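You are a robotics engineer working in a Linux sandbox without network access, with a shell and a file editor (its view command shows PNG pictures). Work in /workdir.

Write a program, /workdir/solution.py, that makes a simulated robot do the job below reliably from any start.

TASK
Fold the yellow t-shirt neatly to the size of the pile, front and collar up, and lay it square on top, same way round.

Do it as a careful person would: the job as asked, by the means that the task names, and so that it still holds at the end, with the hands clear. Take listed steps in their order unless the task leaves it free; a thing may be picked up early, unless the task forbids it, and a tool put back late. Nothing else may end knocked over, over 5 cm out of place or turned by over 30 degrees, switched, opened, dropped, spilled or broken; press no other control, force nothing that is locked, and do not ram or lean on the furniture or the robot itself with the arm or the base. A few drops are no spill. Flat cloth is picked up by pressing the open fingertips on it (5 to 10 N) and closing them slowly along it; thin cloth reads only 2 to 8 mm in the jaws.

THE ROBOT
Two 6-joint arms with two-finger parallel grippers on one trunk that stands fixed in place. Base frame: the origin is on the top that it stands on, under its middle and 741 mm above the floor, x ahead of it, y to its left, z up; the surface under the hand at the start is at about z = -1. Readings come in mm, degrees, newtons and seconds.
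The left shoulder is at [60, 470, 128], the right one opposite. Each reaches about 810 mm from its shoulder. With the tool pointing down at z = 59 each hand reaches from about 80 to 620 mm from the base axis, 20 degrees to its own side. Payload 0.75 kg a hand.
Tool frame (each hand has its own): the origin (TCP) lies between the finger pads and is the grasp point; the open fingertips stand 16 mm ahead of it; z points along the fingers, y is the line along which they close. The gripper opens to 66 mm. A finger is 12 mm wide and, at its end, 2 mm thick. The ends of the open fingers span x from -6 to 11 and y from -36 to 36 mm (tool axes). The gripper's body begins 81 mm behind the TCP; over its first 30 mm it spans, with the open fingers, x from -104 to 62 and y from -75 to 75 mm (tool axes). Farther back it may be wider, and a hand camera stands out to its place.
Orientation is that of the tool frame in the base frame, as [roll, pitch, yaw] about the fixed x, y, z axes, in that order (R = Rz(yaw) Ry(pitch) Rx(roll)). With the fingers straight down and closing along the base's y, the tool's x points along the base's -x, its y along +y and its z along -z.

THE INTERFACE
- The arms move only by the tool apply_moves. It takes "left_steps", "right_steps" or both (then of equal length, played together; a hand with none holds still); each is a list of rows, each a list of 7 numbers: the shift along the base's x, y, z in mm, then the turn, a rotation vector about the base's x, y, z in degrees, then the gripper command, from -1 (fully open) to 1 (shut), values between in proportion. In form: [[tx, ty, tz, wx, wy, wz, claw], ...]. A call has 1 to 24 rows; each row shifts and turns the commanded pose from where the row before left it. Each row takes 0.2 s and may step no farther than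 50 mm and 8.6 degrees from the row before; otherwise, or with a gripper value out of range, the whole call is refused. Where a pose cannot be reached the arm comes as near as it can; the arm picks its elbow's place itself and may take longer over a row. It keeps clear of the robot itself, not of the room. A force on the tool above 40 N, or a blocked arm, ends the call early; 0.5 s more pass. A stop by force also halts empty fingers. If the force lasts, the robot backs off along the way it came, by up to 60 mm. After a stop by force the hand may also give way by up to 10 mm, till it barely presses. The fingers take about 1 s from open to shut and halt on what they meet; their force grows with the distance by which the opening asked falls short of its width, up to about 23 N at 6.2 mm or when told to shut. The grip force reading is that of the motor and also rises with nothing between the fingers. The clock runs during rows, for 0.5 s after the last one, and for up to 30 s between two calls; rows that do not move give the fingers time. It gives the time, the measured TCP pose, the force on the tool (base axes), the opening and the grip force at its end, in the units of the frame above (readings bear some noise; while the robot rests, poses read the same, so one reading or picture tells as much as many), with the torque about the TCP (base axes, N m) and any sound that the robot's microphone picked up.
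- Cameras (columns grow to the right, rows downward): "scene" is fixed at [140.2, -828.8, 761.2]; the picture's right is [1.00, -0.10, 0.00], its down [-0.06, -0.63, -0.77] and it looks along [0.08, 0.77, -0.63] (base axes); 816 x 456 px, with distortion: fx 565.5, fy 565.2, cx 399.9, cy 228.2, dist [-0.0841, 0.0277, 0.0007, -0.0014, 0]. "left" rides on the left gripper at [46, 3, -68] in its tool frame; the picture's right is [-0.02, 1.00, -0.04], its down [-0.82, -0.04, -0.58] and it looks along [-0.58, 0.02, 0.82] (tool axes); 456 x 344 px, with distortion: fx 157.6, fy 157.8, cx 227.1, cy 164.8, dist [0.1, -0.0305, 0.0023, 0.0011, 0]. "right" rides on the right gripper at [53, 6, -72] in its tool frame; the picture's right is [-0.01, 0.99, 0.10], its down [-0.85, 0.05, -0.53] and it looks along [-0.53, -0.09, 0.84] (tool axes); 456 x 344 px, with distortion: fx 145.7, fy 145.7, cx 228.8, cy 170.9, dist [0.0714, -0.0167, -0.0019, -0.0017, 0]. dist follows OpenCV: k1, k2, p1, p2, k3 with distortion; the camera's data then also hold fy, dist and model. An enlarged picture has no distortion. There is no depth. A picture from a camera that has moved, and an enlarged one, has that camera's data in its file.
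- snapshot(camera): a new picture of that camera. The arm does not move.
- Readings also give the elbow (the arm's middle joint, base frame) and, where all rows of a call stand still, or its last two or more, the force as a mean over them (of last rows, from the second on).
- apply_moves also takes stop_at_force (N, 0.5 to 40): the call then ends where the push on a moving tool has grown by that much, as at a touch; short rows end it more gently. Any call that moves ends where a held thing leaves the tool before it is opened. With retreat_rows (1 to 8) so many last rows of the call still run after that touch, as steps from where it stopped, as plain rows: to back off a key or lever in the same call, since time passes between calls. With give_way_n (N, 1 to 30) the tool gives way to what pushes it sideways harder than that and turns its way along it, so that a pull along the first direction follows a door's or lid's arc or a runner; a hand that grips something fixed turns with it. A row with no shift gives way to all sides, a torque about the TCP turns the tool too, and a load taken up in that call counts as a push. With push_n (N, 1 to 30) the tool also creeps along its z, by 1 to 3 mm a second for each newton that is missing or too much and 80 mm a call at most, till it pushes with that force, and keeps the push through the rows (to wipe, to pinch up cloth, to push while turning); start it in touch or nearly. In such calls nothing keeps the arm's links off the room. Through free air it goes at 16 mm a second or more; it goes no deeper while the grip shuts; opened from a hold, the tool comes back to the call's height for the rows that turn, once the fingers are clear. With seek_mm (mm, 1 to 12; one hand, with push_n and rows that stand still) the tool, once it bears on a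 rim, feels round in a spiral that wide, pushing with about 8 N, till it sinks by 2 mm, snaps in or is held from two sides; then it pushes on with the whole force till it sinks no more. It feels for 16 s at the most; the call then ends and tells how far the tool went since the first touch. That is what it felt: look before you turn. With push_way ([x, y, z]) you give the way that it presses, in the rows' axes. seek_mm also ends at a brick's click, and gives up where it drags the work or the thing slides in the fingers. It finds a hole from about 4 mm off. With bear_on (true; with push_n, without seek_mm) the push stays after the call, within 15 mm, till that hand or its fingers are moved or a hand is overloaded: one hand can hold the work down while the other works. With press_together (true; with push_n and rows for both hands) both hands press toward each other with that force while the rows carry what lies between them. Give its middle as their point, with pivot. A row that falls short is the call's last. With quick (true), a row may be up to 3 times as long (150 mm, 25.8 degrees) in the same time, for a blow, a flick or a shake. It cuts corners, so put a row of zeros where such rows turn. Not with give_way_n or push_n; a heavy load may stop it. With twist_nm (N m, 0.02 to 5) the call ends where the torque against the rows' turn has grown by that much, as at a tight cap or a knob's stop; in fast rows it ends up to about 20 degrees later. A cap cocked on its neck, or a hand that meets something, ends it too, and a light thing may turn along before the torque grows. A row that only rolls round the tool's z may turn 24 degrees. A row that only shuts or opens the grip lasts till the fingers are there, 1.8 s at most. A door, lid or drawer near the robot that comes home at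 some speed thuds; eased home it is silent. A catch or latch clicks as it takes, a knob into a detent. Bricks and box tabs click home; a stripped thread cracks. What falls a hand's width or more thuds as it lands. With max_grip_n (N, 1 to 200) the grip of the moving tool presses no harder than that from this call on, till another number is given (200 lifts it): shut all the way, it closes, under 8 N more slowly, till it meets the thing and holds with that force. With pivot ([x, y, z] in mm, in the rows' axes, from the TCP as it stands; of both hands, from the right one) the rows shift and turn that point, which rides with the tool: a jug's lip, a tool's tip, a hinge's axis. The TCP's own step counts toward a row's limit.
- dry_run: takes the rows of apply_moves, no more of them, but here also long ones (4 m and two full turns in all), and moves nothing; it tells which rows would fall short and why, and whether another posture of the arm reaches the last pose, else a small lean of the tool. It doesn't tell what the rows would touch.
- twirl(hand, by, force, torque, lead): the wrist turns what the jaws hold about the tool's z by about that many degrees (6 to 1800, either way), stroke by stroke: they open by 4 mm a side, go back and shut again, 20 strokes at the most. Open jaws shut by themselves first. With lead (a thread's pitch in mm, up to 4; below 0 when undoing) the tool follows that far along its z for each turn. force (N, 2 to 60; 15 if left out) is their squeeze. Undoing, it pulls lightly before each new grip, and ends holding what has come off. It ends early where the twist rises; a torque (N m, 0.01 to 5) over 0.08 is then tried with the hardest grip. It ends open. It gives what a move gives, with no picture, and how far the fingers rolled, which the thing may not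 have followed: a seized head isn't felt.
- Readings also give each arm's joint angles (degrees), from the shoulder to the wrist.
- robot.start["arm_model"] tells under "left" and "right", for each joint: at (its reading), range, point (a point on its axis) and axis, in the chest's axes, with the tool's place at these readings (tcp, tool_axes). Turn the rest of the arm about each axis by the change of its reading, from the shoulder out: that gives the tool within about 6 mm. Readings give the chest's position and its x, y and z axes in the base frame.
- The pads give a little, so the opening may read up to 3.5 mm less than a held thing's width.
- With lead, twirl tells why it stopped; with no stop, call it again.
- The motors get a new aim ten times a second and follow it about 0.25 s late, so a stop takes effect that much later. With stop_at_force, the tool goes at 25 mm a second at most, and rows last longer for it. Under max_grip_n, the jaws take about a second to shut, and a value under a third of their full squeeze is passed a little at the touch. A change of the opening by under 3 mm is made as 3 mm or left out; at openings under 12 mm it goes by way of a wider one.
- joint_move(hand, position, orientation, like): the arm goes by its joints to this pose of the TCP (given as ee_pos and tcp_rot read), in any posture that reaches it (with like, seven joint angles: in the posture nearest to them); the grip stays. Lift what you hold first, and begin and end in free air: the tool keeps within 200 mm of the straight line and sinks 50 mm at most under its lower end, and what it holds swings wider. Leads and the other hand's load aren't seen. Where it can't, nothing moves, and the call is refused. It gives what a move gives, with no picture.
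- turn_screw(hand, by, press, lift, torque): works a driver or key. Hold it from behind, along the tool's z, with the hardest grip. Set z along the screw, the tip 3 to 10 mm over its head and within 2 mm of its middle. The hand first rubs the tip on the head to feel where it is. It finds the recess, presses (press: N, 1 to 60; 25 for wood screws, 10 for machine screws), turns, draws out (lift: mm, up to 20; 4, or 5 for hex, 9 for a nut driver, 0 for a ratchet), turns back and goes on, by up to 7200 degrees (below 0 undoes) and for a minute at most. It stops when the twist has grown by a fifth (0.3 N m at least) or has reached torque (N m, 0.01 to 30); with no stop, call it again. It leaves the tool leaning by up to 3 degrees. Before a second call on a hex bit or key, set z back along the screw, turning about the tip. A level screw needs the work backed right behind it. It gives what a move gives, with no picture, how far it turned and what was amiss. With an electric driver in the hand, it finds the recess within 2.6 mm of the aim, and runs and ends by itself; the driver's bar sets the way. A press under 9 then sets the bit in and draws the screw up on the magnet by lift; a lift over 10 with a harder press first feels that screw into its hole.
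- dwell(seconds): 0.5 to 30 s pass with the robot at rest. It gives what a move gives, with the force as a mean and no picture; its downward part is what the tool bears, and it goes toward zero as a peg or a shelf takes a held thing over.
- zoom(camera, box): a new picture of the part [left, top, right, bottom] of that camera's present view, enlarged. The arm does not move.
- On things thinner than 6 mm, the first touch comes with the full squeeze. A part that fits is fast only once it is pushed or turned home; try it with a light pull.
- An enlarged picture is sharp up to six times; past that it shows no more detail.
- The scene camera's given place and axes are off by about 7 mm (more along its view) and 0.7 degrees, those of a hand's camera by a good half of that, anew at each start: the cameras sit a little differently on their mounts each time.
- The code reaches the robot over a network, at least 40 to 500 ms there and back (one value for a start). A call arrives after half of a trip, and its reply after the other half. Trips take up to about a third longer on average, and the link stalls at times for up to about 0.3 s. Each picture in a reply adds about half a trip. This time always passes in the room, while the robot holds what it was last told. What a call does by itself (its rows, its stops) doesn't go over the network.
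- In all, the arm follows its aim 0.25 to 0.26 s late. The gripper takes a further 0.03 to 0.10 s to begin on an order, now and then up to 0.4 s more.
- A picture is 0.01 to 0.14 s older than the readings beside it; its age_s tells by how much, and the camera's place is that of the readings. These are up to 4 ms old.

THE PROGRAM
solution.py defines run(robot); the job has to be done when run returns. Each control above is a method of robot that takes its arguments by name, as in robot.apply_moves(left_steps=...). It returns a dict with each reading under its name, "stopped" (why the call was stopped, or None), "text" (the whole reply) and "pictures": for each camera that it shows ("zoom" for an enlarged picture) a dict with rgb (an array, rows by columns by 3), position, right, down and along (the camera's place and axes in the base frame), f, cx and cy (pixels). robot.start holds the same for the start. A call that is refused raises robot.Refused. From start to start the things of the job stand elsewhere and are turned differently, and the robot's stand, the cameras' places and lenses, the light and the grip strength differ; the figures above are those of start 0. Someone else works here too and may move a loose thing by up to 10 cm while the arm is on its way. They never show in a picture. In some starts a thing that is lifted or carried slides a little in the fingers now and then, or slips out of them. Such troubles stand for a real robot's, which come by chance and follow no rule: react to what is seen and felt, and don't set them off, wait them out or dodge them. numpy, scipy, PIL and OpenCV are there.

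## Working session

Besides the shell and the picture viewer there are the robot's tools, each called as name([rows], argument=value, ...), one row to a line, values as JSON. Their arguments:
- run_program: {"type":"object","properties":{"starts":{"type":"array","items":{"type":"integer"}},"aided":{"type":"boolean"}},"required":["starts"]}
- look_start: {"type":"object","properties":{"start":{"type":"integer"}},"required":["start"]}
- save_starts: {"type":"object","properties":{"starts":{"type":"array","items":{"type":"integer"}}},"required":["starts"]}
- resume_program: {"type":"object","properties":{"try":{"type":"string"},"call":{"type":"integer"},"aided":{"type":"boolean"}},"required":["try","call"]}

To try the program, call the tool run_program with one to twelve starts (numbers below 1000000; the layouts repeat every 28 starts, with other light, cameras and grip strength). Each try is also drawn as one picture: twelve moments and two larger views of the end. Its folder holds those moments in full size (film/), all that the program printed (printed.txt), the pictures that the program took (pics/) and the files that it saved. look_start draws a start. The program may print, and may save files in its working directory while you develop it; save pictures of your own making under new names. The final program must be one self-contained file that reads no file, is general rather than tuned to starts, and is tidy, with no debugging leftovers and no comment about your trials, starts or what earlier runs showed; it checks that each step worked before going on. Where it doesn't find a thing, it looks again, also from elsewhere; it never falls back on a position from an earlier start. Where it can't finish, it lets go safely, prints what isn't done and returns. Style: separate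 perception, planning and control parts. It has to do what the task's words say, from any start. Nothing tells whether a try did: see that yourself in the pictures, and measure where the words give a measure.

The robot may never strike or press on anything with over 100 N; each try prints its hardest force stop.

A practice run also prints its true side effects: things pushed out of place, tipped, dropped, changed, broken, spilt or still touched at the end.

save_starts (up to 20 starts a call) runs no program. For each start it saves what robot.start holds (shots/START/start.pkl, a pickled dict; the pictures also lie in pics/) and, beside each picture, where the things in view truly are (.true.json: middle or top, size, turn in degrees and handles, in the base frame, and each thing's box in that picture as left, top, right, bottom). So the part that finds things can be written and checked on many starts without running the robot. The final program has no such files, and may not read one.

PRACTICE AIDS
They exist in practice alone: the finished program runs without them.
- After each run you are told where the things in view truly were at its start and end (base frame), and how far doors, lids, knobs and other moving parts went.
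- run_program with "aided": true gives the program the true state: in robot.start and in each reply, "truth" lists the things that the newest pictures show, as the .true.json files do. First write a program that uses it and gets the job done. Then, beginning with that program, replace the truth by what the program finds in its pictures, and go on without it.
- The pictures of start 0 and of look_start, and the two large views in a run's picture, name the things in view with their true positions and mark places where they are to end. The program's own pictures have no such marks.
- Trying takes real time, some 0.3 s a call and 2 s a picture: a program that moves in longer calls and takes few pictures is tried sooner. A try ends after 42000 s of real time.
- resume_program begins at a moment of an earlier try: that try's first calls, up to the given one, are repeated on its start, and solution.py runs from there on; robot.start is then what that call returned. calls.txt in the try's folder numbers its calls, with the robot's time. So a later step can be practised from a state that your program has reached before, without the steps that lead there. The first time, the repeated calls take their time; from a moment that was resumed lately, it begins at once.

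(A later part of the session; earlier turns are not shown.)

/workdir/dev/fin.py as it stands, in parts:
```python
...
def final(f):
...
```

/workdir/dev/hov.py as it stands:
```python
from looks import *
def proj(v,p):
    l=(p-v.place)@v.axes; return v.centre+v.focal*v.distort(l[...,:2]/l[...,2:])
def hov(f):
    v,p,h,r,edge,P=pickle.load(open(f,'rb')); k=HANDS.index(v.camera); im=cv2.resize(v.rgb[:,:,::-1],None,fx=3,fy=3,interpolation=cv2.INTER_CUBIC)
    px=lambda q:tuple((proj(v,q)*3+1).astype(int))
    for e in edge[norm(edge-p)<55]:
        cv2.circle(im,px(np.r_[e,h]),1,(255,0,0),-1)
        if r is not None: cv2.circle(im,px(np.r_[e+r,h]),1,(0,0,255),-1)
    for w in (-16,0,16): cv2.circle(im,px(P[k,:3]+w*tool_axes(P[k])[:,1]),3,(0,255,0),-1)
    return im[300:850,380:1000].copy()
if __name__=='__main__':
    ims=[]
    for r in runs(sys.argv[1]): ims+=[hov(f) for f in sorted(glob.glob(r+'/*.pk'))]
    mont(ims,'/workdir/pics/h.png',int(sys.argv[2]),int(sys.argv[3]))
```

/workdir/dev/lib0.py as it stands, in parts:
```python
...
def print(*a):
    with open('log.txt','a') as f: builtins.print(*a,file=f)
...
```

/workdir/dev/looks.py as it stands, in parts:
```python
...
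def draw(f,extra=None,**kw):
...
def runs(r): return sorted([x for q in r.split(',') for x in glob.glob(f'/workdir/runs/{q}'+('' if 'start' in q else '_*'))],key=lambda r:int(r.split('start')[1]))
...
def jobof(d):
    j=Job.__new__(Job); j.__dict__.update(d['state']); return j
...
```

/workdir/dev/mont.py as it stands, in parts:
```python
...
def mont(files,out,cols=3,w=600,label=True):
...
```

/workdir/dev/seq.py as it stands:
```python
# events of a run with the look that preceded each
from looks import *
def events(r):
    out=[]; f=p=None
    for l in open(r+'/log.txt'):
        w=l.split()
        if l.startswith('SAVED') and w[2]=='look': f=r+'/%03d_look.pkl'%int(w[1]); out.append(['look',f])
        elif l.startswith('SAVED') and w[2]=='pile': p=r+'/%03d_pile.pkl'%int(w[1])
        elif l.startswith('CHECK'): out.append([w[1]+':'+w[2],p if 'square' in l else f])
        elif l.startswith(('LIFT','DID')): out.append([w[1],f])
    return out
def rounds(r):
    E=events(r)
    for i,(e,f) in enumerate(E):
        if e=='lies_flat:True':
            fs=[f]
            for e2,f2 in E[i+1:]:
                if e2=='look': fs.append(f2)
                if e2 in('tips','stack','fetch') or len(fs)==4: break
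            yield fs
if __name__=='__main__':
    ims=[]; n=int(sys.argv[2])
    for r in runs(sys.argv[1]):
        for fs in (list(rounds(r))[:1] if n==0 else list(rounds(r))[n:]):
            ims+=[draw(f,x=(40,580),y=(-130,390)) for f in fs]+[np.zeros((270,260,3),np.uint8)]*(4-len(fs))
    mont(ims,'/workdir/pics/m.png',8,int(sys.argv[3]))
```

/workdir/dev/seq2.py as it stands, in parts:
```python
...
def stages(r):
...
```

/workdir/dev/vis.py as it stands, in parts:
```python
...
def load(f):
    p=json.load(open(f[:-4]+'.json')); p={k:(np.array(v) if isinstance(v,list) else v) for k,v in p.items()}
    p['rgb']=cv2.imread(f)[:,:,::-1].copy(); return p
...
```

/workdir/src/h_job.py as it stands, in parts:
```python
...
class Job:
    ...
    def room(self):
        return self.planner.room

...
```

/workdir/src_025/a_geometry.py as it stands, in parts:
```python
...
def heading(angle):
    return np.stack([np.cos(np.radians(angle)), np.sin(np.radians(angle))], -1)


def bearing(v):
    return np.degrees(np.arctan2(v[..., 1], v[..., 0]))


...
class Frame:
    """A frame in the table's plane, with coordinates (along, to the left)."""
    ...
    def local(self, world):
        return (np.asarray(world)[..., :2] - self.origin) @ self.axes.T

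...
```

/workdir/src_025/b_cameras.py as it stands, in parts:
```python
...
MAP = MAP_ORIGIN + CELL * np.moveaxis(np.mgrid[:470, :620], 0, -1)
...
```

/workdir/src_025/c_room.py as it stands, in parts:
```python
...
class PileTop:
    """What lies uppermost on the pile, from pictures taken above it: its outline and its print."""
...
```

View /workdir/pics/h.png

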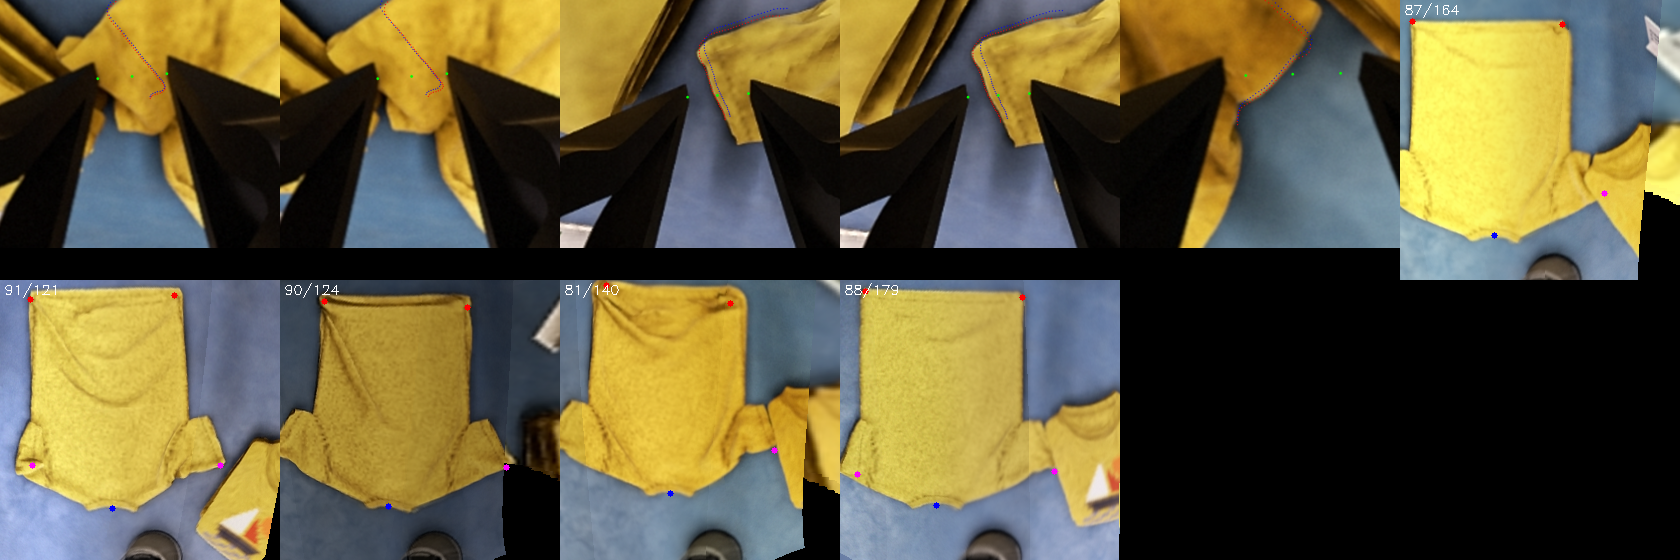

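```bash
cd /workdir/dev; cat lifts.py; grep -n "def runs" -A4 *.py | head
```

```text
from seq import *
def show(f,e):
    d=pickle.load(open(f,'rb')); j=jobof(d); s=find_shirt(d['views'],j.room)
    def ex(im,d,room):
        if s and e!='fetch':
            for c in (j.choose_lift(s)[1] or [Hold([],0,0,0,0)])[0].places: cv2.circle(im,tuple(to_cells(c).round().astype(int)),8,(0,255,0),2)
    im=draw(f,ex,x=(0,620),y=(-190,430)); cv2.putText(im,e,(200,14),0,0.55,(255,255,255),1); return im
if __name__=='__main__':
    ims=[]; a,b=map(int,sys.argv[2].split(':'))
    for r in runs(sys.argv[1]): ims+=[show(f,e) for e,f in [x for x in events(r) if x[0] in('tips','ends','hem','sleeves','fetch','collar')][a:b]]
    mont(ims,'/workdir/pics/m.png',int(sys.argv[3]),int(sys.argv[4]))
looks.py:29:def runs(r): return sorted([x for q in r.split(',') for x in glob.glob(f'/workdir/runs/{q}'+('' if 'start' in q else '_*'))],key=lambda r:int(r.split('start')[1]))
looks.py-30-if __name__=='__main__':
looks.py-31-    ks=None if sys.argv[2]=='all' else [int(k) for k in sys.argv[2].split(',')]; ims=[]
looks.py-32-    for r in runs(sys.argv[1]):
looks.py-33-        fs=sorted(glob.glob(r+'/*_look.pkl')+(glob.glob(r+'/*_pile.pkl') if ks is None else []))
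```

```bash
cd /workdir/dev; python lifts.py 026_start85,026_start84,026_start88 0:30 9 210
```

```text
(no output)
```

View /workdir/pics/m.png

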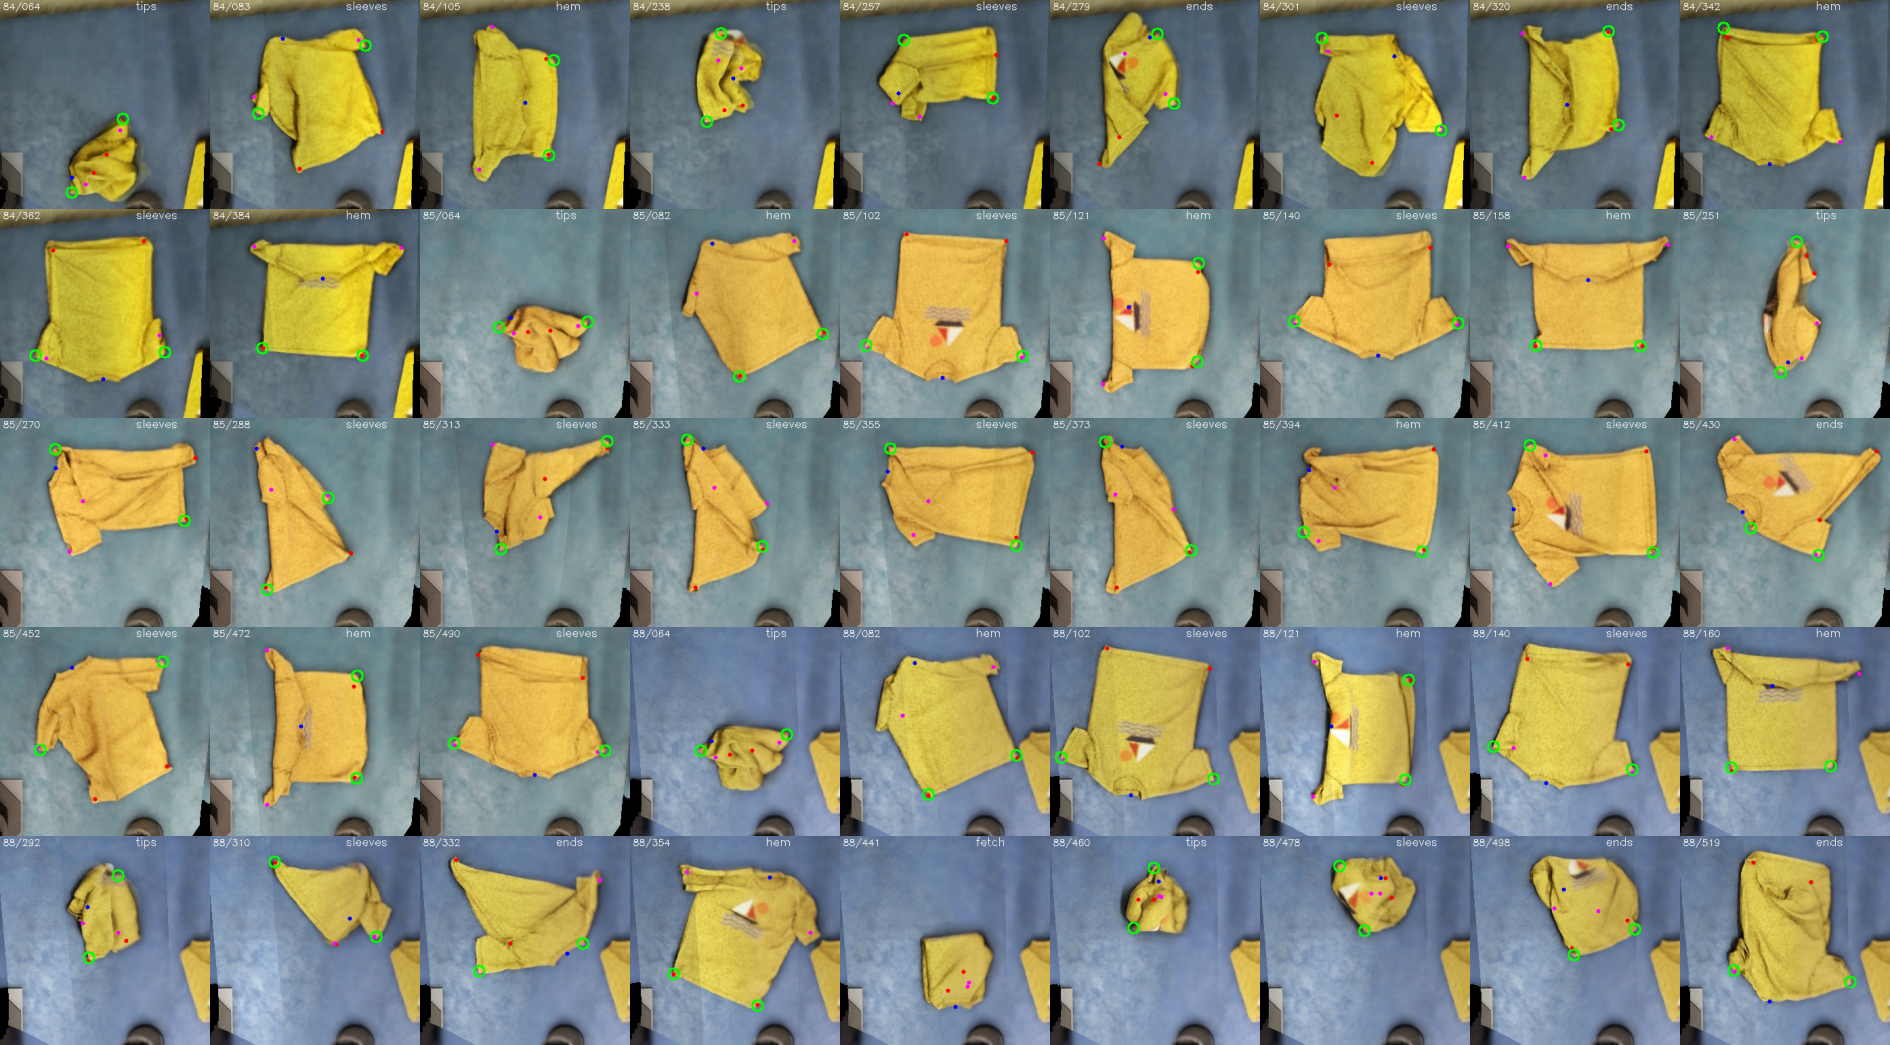

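```bash
cd /workdir/dev; ls ../runs/026_start86/film; python - <<'E'
from seq2 import *
f=sorted(glob.glob('../runs/026_start86/*pile.pkl'))[-1]; d=pickle.load(open(f,'rb')); print(tr(d)); print(tr(d,'folded yellow t-shirt'))
E
cat fin2.py
```

```text
00_0s.png
01_21s.png
02_70s.png
03_94s.png
04_122s.png
05_177s.png
06_226s.png
07_315s.png
08_402s.png
09_506s.png
10_698s.png
11_767s.png
{'name': 'yellow t-shirt', 'centre': [141.0, -207.0, 72.0], 'corners': [[76.0, -316.0, 80.0], [273.0, -243.0, 71.0], [203.0, -86.0, 63.0], [28.0, -165.0, 70.0]], 'top_z': 99.0, 'own_corners': [[174.0, -142.0, 70.0], [204.0, -264.0, 66.0], [182.0, -173.0, 71.0], [202.0, -226.0, 61.0]], 'lies_open': 0.29, 'neck': [255.0, -164.0, 57.0]}
{'name': 'folded yellow t-shirt', 'centre': [156.0, -200.0, 45.0], 'size': [189.0, 229.0, 21.0], 'yaw': -70.0, 'tilt': 0, 'foot_top_z': [34.0, 55.0]}
from seq import *
from fin import final
if __name__=='__main__':
    ims=[]
    for r in runs(sys.argv[1]):
        E=events(r); prev=None
        for e,f in E:
            if e=='stack': prev=f
            if e.startswith('lies_square') and prev:
                if len(sys.argv)>4: ims.append(draw(prev,x=(30,400),y=(-70,300)))
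                ims.append(final(f)); prev=None
                d=pickle.load(open(f,'rb')); j=jobof(d); p=j.room.pile; m,pr=pile_top(d['views'],j.room,p.top+10); l=p.frame.local(MAP[m]); t=tr(d,'folded yellow t-shirt')
                print(r[-7:],e[12:],'pile',p.size.round(),'over',np.r_[l.max(0)-p.size/2,-l.min(0)-p.size/2].round(),'print',p.frame.local(pr).round(),*(['true pile at',p.frame.local(np.array(t['centre'])).round(),round(wrap(t['yaw']+90-bearing(p.frame.along)),1),round(t['centre'][2]+10.5-p.top)] if t else []))
    mont(ims,'/workdir/pics/m.png',int(sys.argv[2]),int(sys.argv[3]))
```

View /workdir/runs/026_start86/film.png

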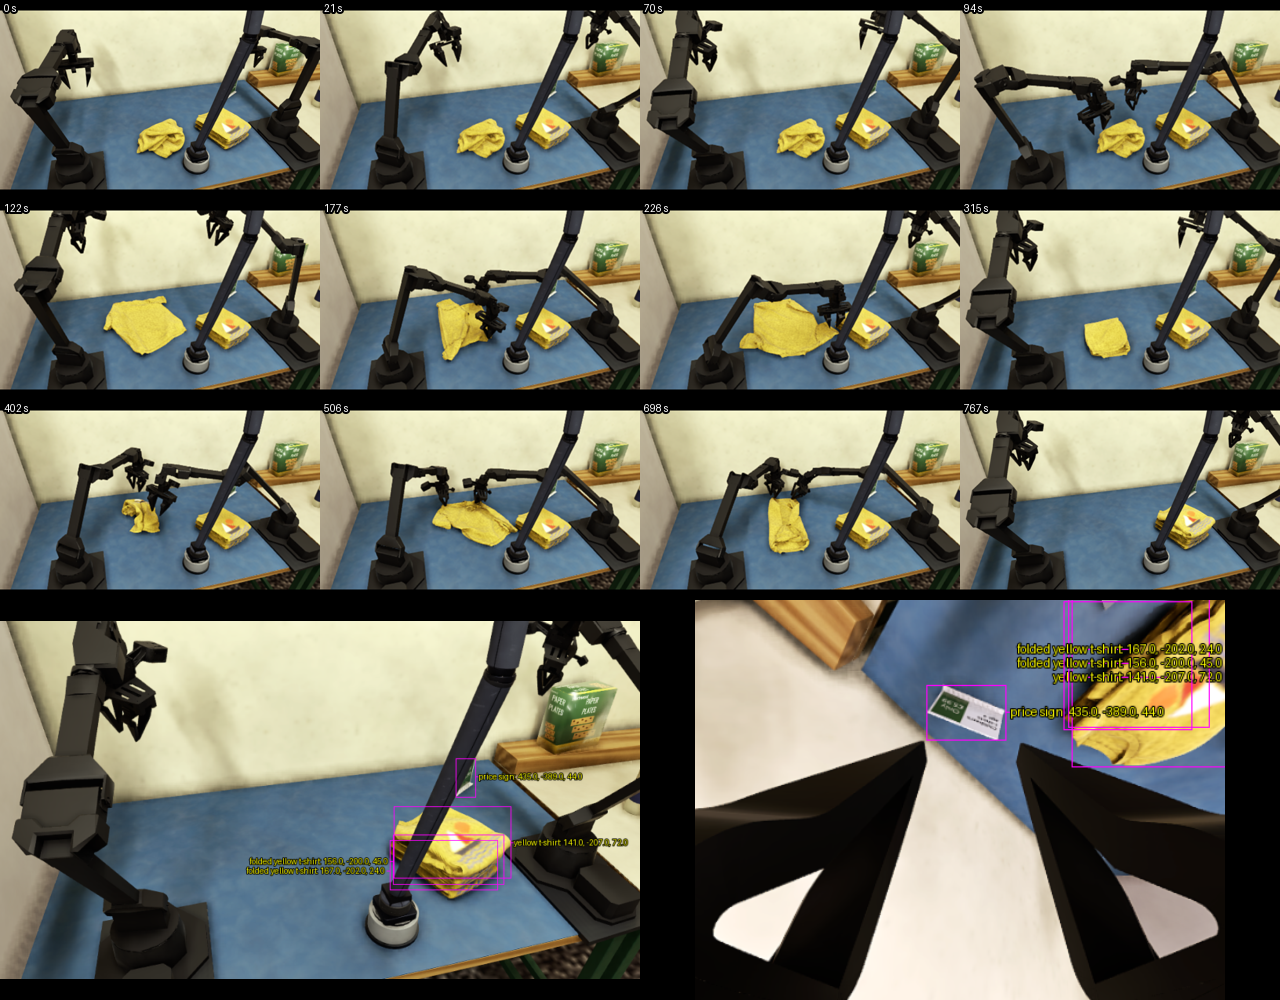

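```bash
cd /workdir/dev; cat > t_true.py <<'E'
from seq2 import *
Q=[]
for r in runs(sys.argv[1]):
    for fs in stages(r):
        if len(fs)<4: continue
        d=pickle.load(open(fs[3],'rb')); j=jobof(d); t=tr(d); T=max([x for x in d['truth'] if x['name'].startswith('folded')],key=lambda t:t['centre'][2]); F=Frame(np.array(T['centre'][:2]),heading(T['yaw']+90)); top=T['foot_top_z'][1]
        c=np.array(t['corners']); l=F.local(c); o=np.argsort(bearing(l)); l=l[o]; c=c[o]
        p=j.room.pile; m=F.local(MAP[PileTop(d['views'],j.room,p.top+20).mask]); ov=np.r_[m.max(0),-m.min(0)]-[114.5,94.5]*2
        hs=[tr(pickle.load(open(f,'rb')))['top_z']-top+63 for f in fs[:3]]; n=F.local(np.array(t['neck']))
        print(r[-7:],'corners',l.round().astype(int).tolist(),'z',(c[:,2]-top).astype(int),'tops',np.int_(hs),int(t['top_z']-top),'over',ov.round().astype(int),'neck',n.round(),t['lies_open']); Q.append(np.r_[l.ravel(),ov,n])
print(np.mean(Q,0).round(),np.std(Q,0).round())
E
python t_true.py 026; python t_true.py 024
```

```text
start80 corners [[-105, -82], [91, -103], [92, 77], [-97, 89]] z [19  7 11 25] tops [21 43 44] 46 over [ 8 -7  2 14] neck [111. -29.] 0.28
start80 corners [[-113, -83], [93, -102], [100, 78], [-113, 76]] z [24  2 16 30] tops [27 40 50] 42 over [ 9 -5  7 14] neck [110. -15.] 0.29
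start81 corners [[-109, -76], [98, -81], [91, 87], [-99, 80]] z [16  3  9 23] tops [30 48 48] 42 over [14  5 -6 -8] neck [110.   5.] 0.26
start82 corners [[-103, -74], [101, -79], [86, 96], [-102, 79]] z [34  1  9 20] tops [23 43 47] 47 over [-1  7  9 -5] neck [102.  18.] 0.26
start83 corners [[-118, -81], [87, -105], [83, 87], [-109, 74]] z [34  4  5 20] tops [40 52 45] 43 over [ 0 -4  7  8] neck [99. -5.] 0.28
start84 corners [[-107, -79], [79, -96], [86, 84], [-107, 85]] z [33 12 17 31] tops [25 52 56] 44 over [-8 13 13 12] neck [101.   1.] 0.28
start84 corners [[-117, -81], [73, -91], [85, 71], [-108, 91]] z [37 19  6 24] tops [24 53 46] 40 over [-13   0  18  10] neck [86. -3.] 0.27
start86 corners [[-116, -77], [106, -76], [81, 93], [-107, 79]] z [28  6 12 25] tops [29 46 58] 46 over [16  6  4 17] neck [114.   0.] 0.3
start86 corners [[-115, -82], [95, -80], [83, 91], [-108, 77]] z [25 16  8 15] tops [28 50 50] 44 over [ 7  7  1 12] neck [105.  -0.] 0.29
start87 corners [[-111, -102], [95, -72], [94, 103], [-103, 92]] z [20 11 12 23] tops [30 39 42] 36 over [-1 16 10 12] neck [103.   6.] 0.3
start88 corners [[-98, -67], [89, -106], [109, 66], [-91, 76]] z [39  2 10 21] tops [21 42 49] 49 over [ 9 -6 -9  8] neck [105. -19.] 0.25
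start89 corners [[-106, -78], [88, -85], [68, 95], [-99, 90]] z [32  3 13 25] tops [34 44 45] 48 over [-1 10 -1 10] neck [ 98. -11.] 0.26
start90 corners [[-110, -79], [108, -110], [90, 137], [-65, 87]] z [ 25 -15 -26  15] tops [23 47 53] 39 over [15 30 -5 24] neck [120. -57.] 0.32
start91 corners [[-101, -77], [88, -108], [105, 89], [-96, 88]] z [29  2 11 30] tops [24 44 48] 43 over [ 8  1 -1 16] neck [113. -11.] 0.29
[-109.  -80.   92.  -92.   89.   90. -100.   83.    5.    5.    4.   10.  106.   -8.] [ 6.  7.  9. 13. 10. 16. 12.  6.  8. 10.  7.  8.  8. 18.]
start31 corners [[-107, -85], [89, -78], [62, 107], [-110, 81]] z [31 11  2 16] tops [28 43 45] 38 over [-9 13  6 -3] neck [83. 11.] 0.26
start32 corners [[-103, -73], [103, -60], [79, 104], [-113, 71]] z [17 13  5 17] tops [24 42 43] 44 over [ 6  8  1 -6] neck [100.   8.] 0.25
start33 corners [[-116, -77], [101, -94], [73, 87], [-98, 76]] z [27  7 17 13] tops [19 39 39] 37 over [ 1 -7 -2 17] neck [ 96. -47.] 0.26
start35 corners [[-114, -86], [97, -63], [105, 76], [-120, 72]] z [15 15 11 29] tops [28 43 49] 39 over [ 1  7 10  8] neck [102.  22.] 0.29
start37 corners [[-99, -75], [115, -76], [74, 106], [-95, 74]] z [21 16  6 25] tops [22 48 48] 43 over [11  8 -7  0] neck [112. -27.] 0.26
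start38 corners [[-90, -88], [93, -110], [91, 62], [-102, 68]] z [20  8  1 21] tops [25 43 47] 45 over [ 3 -7 -4 28] neck [104. -34.] 0.25
start39 corners [[-106, -75], [103, -80], [90, 82], [-104, 74]] z [29  8  6 17] tops [30 47 50] 46 over [14 -5 -3 19] neck [112.  -3.] 0.27
start40 corners [[-103, -77], [110, -78], [104, 71], [-104, 68]] z [28 14  6 31] tops [25 43 42] 45 over [ 1 13  9 -5] neck [108. -19.] 0.26
start43 corners [[-108, -82], [76, -80], [91, 67], [-110, 79]] z [27 10  9 23] tops [33 49 46] 46 over [-9  7  8 19] neck [92. 14.] 0.26
start47 corners [[-92, -87], [86, -102], [97, 88], [-99, 81]] z [25  3  6 26] tops [28 45 50] 45 over [11  7 -6  5] neck [112.  -8.] 0.28
start48 corners [[-110, -83], [114, -106], [114, 39], [-104, 64]] z [33  0 10 29] tops [30 48 53] 47 over [15 14  1 16] neck [119. -53.] 0.29
start49 corners [[-107, -78], [92, -68], [70, 103], [-109, 82]] z [30 18 22 22] tops [33 46 41] 40 over [-7 13  2 -9] neck [83. 21.] 0.25
[-105.  -81.   98.  -83.   87.   83. -106.   74.    3.    6.    1.    7.  102.  -10.] [ 7.  5. 11. 16. 15. 20.  7.  6.  8.  8.  6. 12. 11. 25.]
```

```bash
cd /workdir/dev; python - <<'E'
import cv2,glob,numpy as np
ims=[]
for s in (81,82,83,84,86,87,89,91):
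    im=cv2.imread(sorted(glob.glob('../runs/026_start%d/film/*.png'%s))[-1]); f=im.astype(int); m=(np.minimum(f[...,1],f[...,2])-f[...,0]>90); m[:im.shape[0]//3]=0
    y,x=np.median(np.argwhere(m),0).astype(int); h=im.shape[0]//6; print(im.shape)
    ims.append(cv2.resize(im[y-h:y+h,x-int(1.3*h):x+int(1.3*h)],(470,360),interpolation=cv2.INTER_CUBIC))
cv2.imwrite('/workdir/pics/n.png',np.vstack([np.hstack(ims[:4]),np.hstack(ims[4:])]))
E
```

```text
(400, 640, 3)
(400, 640, 3)
numpy/_core/fromnumeric.py:3860: RuntimeWarning: Mean of empty slice.
  return _methods._mean(a, axis=axis, dtype=dtype,
numpy/_core/_methods.py:136: RuntimeWarning: invalid value encountered in divide
  ret = um.true_divide(
<stdin>:5: RuntimeWarning: invalid value encountered in cast
<stdin>:6: RuntimeWarning: overflow encountered in scalar subtract
Traceback (most recent call last):
  File "<stdin>", line 6, in <module>
cv2.error: OpenCV(4.12.0) /io/opencv/modules/imgproc/src/resize.cpp:4208: error: (-215:Assertion failed) !ssize.empty() in function 'resize'
```

View /workdir/pics/n.png

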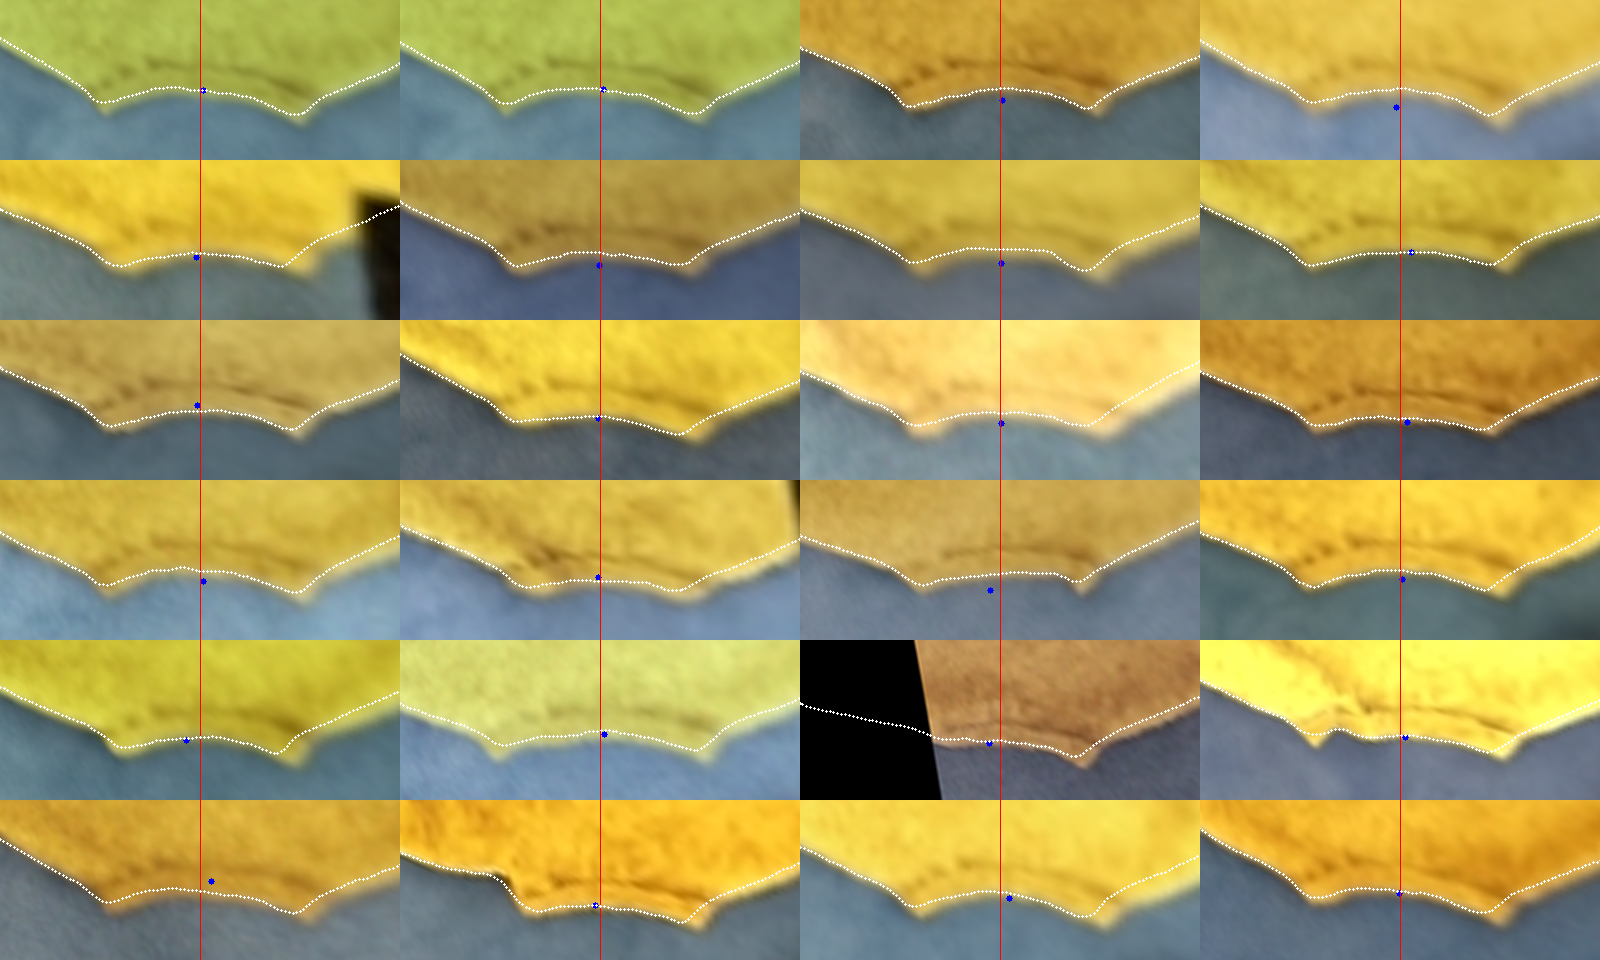

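```bash
cd /workdir/dev; python t_sc.py 026; python - <<'E'
from seq2 import *
from hov import hov
r='../runs/026_start90/'
ims=[draw(r+'174_look.pkl',x=(40,580),y=(-130,410)),draw(r+'191_look.pkl',x=(30,400),y=(-70,300))]+[hov(f) for f in sorted(glob.glob(r+'19*.pk'))]+[final(r+'213_pile.pkl')]
r='../runs/026_start88/'
ims+=[draw(r+'374_look.pkl',x=(40,580),y=(-130,410)),draw(r+'424_look.pkl',x=(40,580),y=(-130,410)),draw(r+'441_look.pkl',x=(30,400),y=(-70,300))]
mont(ims,'/workdir/pics/m.png',4,400)
E
```

```text
start80 neck/grips before  -15 after  -20 final [105. -26.] gap 123 in [ 8. 12.] shift [-2, -3] z [11. 11.] op ['6.0', '6.0'] [-16 -33 -84  -3  13  96]
start80 neck/grips before    0 after   -6 final [104. -12.] gap 123 in [ 9. 14.] shift [0, 0] z [11. 11.] op ['6.4', '6.4'] [ -9 -30 -98 -11  19  83]
start81 neck/grips before    0 after    5 final [100.  -1.] gap 115 in [6. 5.] shift [-3, -7] z [10.  9.] op ['7.4', '7.0'] [-11 -29 -89  -2   2 -89]
start82 neck/grips before   -1 after   17 final [105.  19.] gap 109 in [ 8. 15.] shift [0, 0] z [6. 7.] op ['6.9', '6.9'] [-13 -28  87  -8  12  87]
start83 neck/grips before    5 after   -7 final [93. -9.] gap 114 in [11. 13.] shift [-1, -1] z [ 7. 11.] op ['6.7', '7.2'] [-11 -26  96  -9  12  97]
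start84 neck/grips before    7 after    0 final [104.   1.] gap 125 in [ 6. 12.] shift [-2, -3] z [ 8. 10.] op ['7.2', '6.8'] [-11 -30  92 -12   6  92]
start84 neck/grips before    9 after   -2 final [90. -3.] gap 119 in [ 9. 11.] shift [-2, 0] z [ 9. 11.] op ['7.6', '6.5'] [-12 -30  86 -16   7  86]
start86 neck/grips before  -10 after    2 final [106.  -3.] gap 123 in [10.  9.] shift [-3, -1] z [9. 8.] op ['6.6', '7.4'] [-12 -19 -88  -6  13 -85]
start86 neck/grips before   -1 after    0 final [97. -3.] gap 125 in [4. 9.] shift [-5, -2] z [9. 7.] op ['7.0', '7.8'] [-14 -21 -93  -4   9 -86]
start87 neck/grips before    1 after    0 final [103.  -2.] gap 144 in [ 7. 13.] shift [-2, -1] z [11.  8.] op ['6.5', '7.4'] [-11 -31 -89 -13   7  91]
start88 neck/grips before   -7 after  -18 final [ 97. -22.] gap 115 in [ 3. 10.] shift [-1, -2] z [8. 6.] op ['4.8', '5.8'] [ -2 -15 -98 -30  16  86]
start89 neck/grips before  -13 after   -5 final [92. -9.] gap 140 in [ 6. 14.] shift [-3, -6] z [10.  6.] op ['6.6', '6.3'] [-12 -35 -93 -15   5  87]
start90 neck/grips before   -1 after  -58 final [113. -62.] gap 109 in [ 5. 12.] shift [-3, 0] z [14.  7.] op ['3.3', '6.6'] [   5  -20 -102  -21    2   84]
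start91 neck/grips before    0 after  -10 final [111. -11.] gap 124 in [5. 5.] shift [-4, -3] z [13.  7.] op ['7.0', '7.0'] [ -2 -34 -90 -20   9  90]
```

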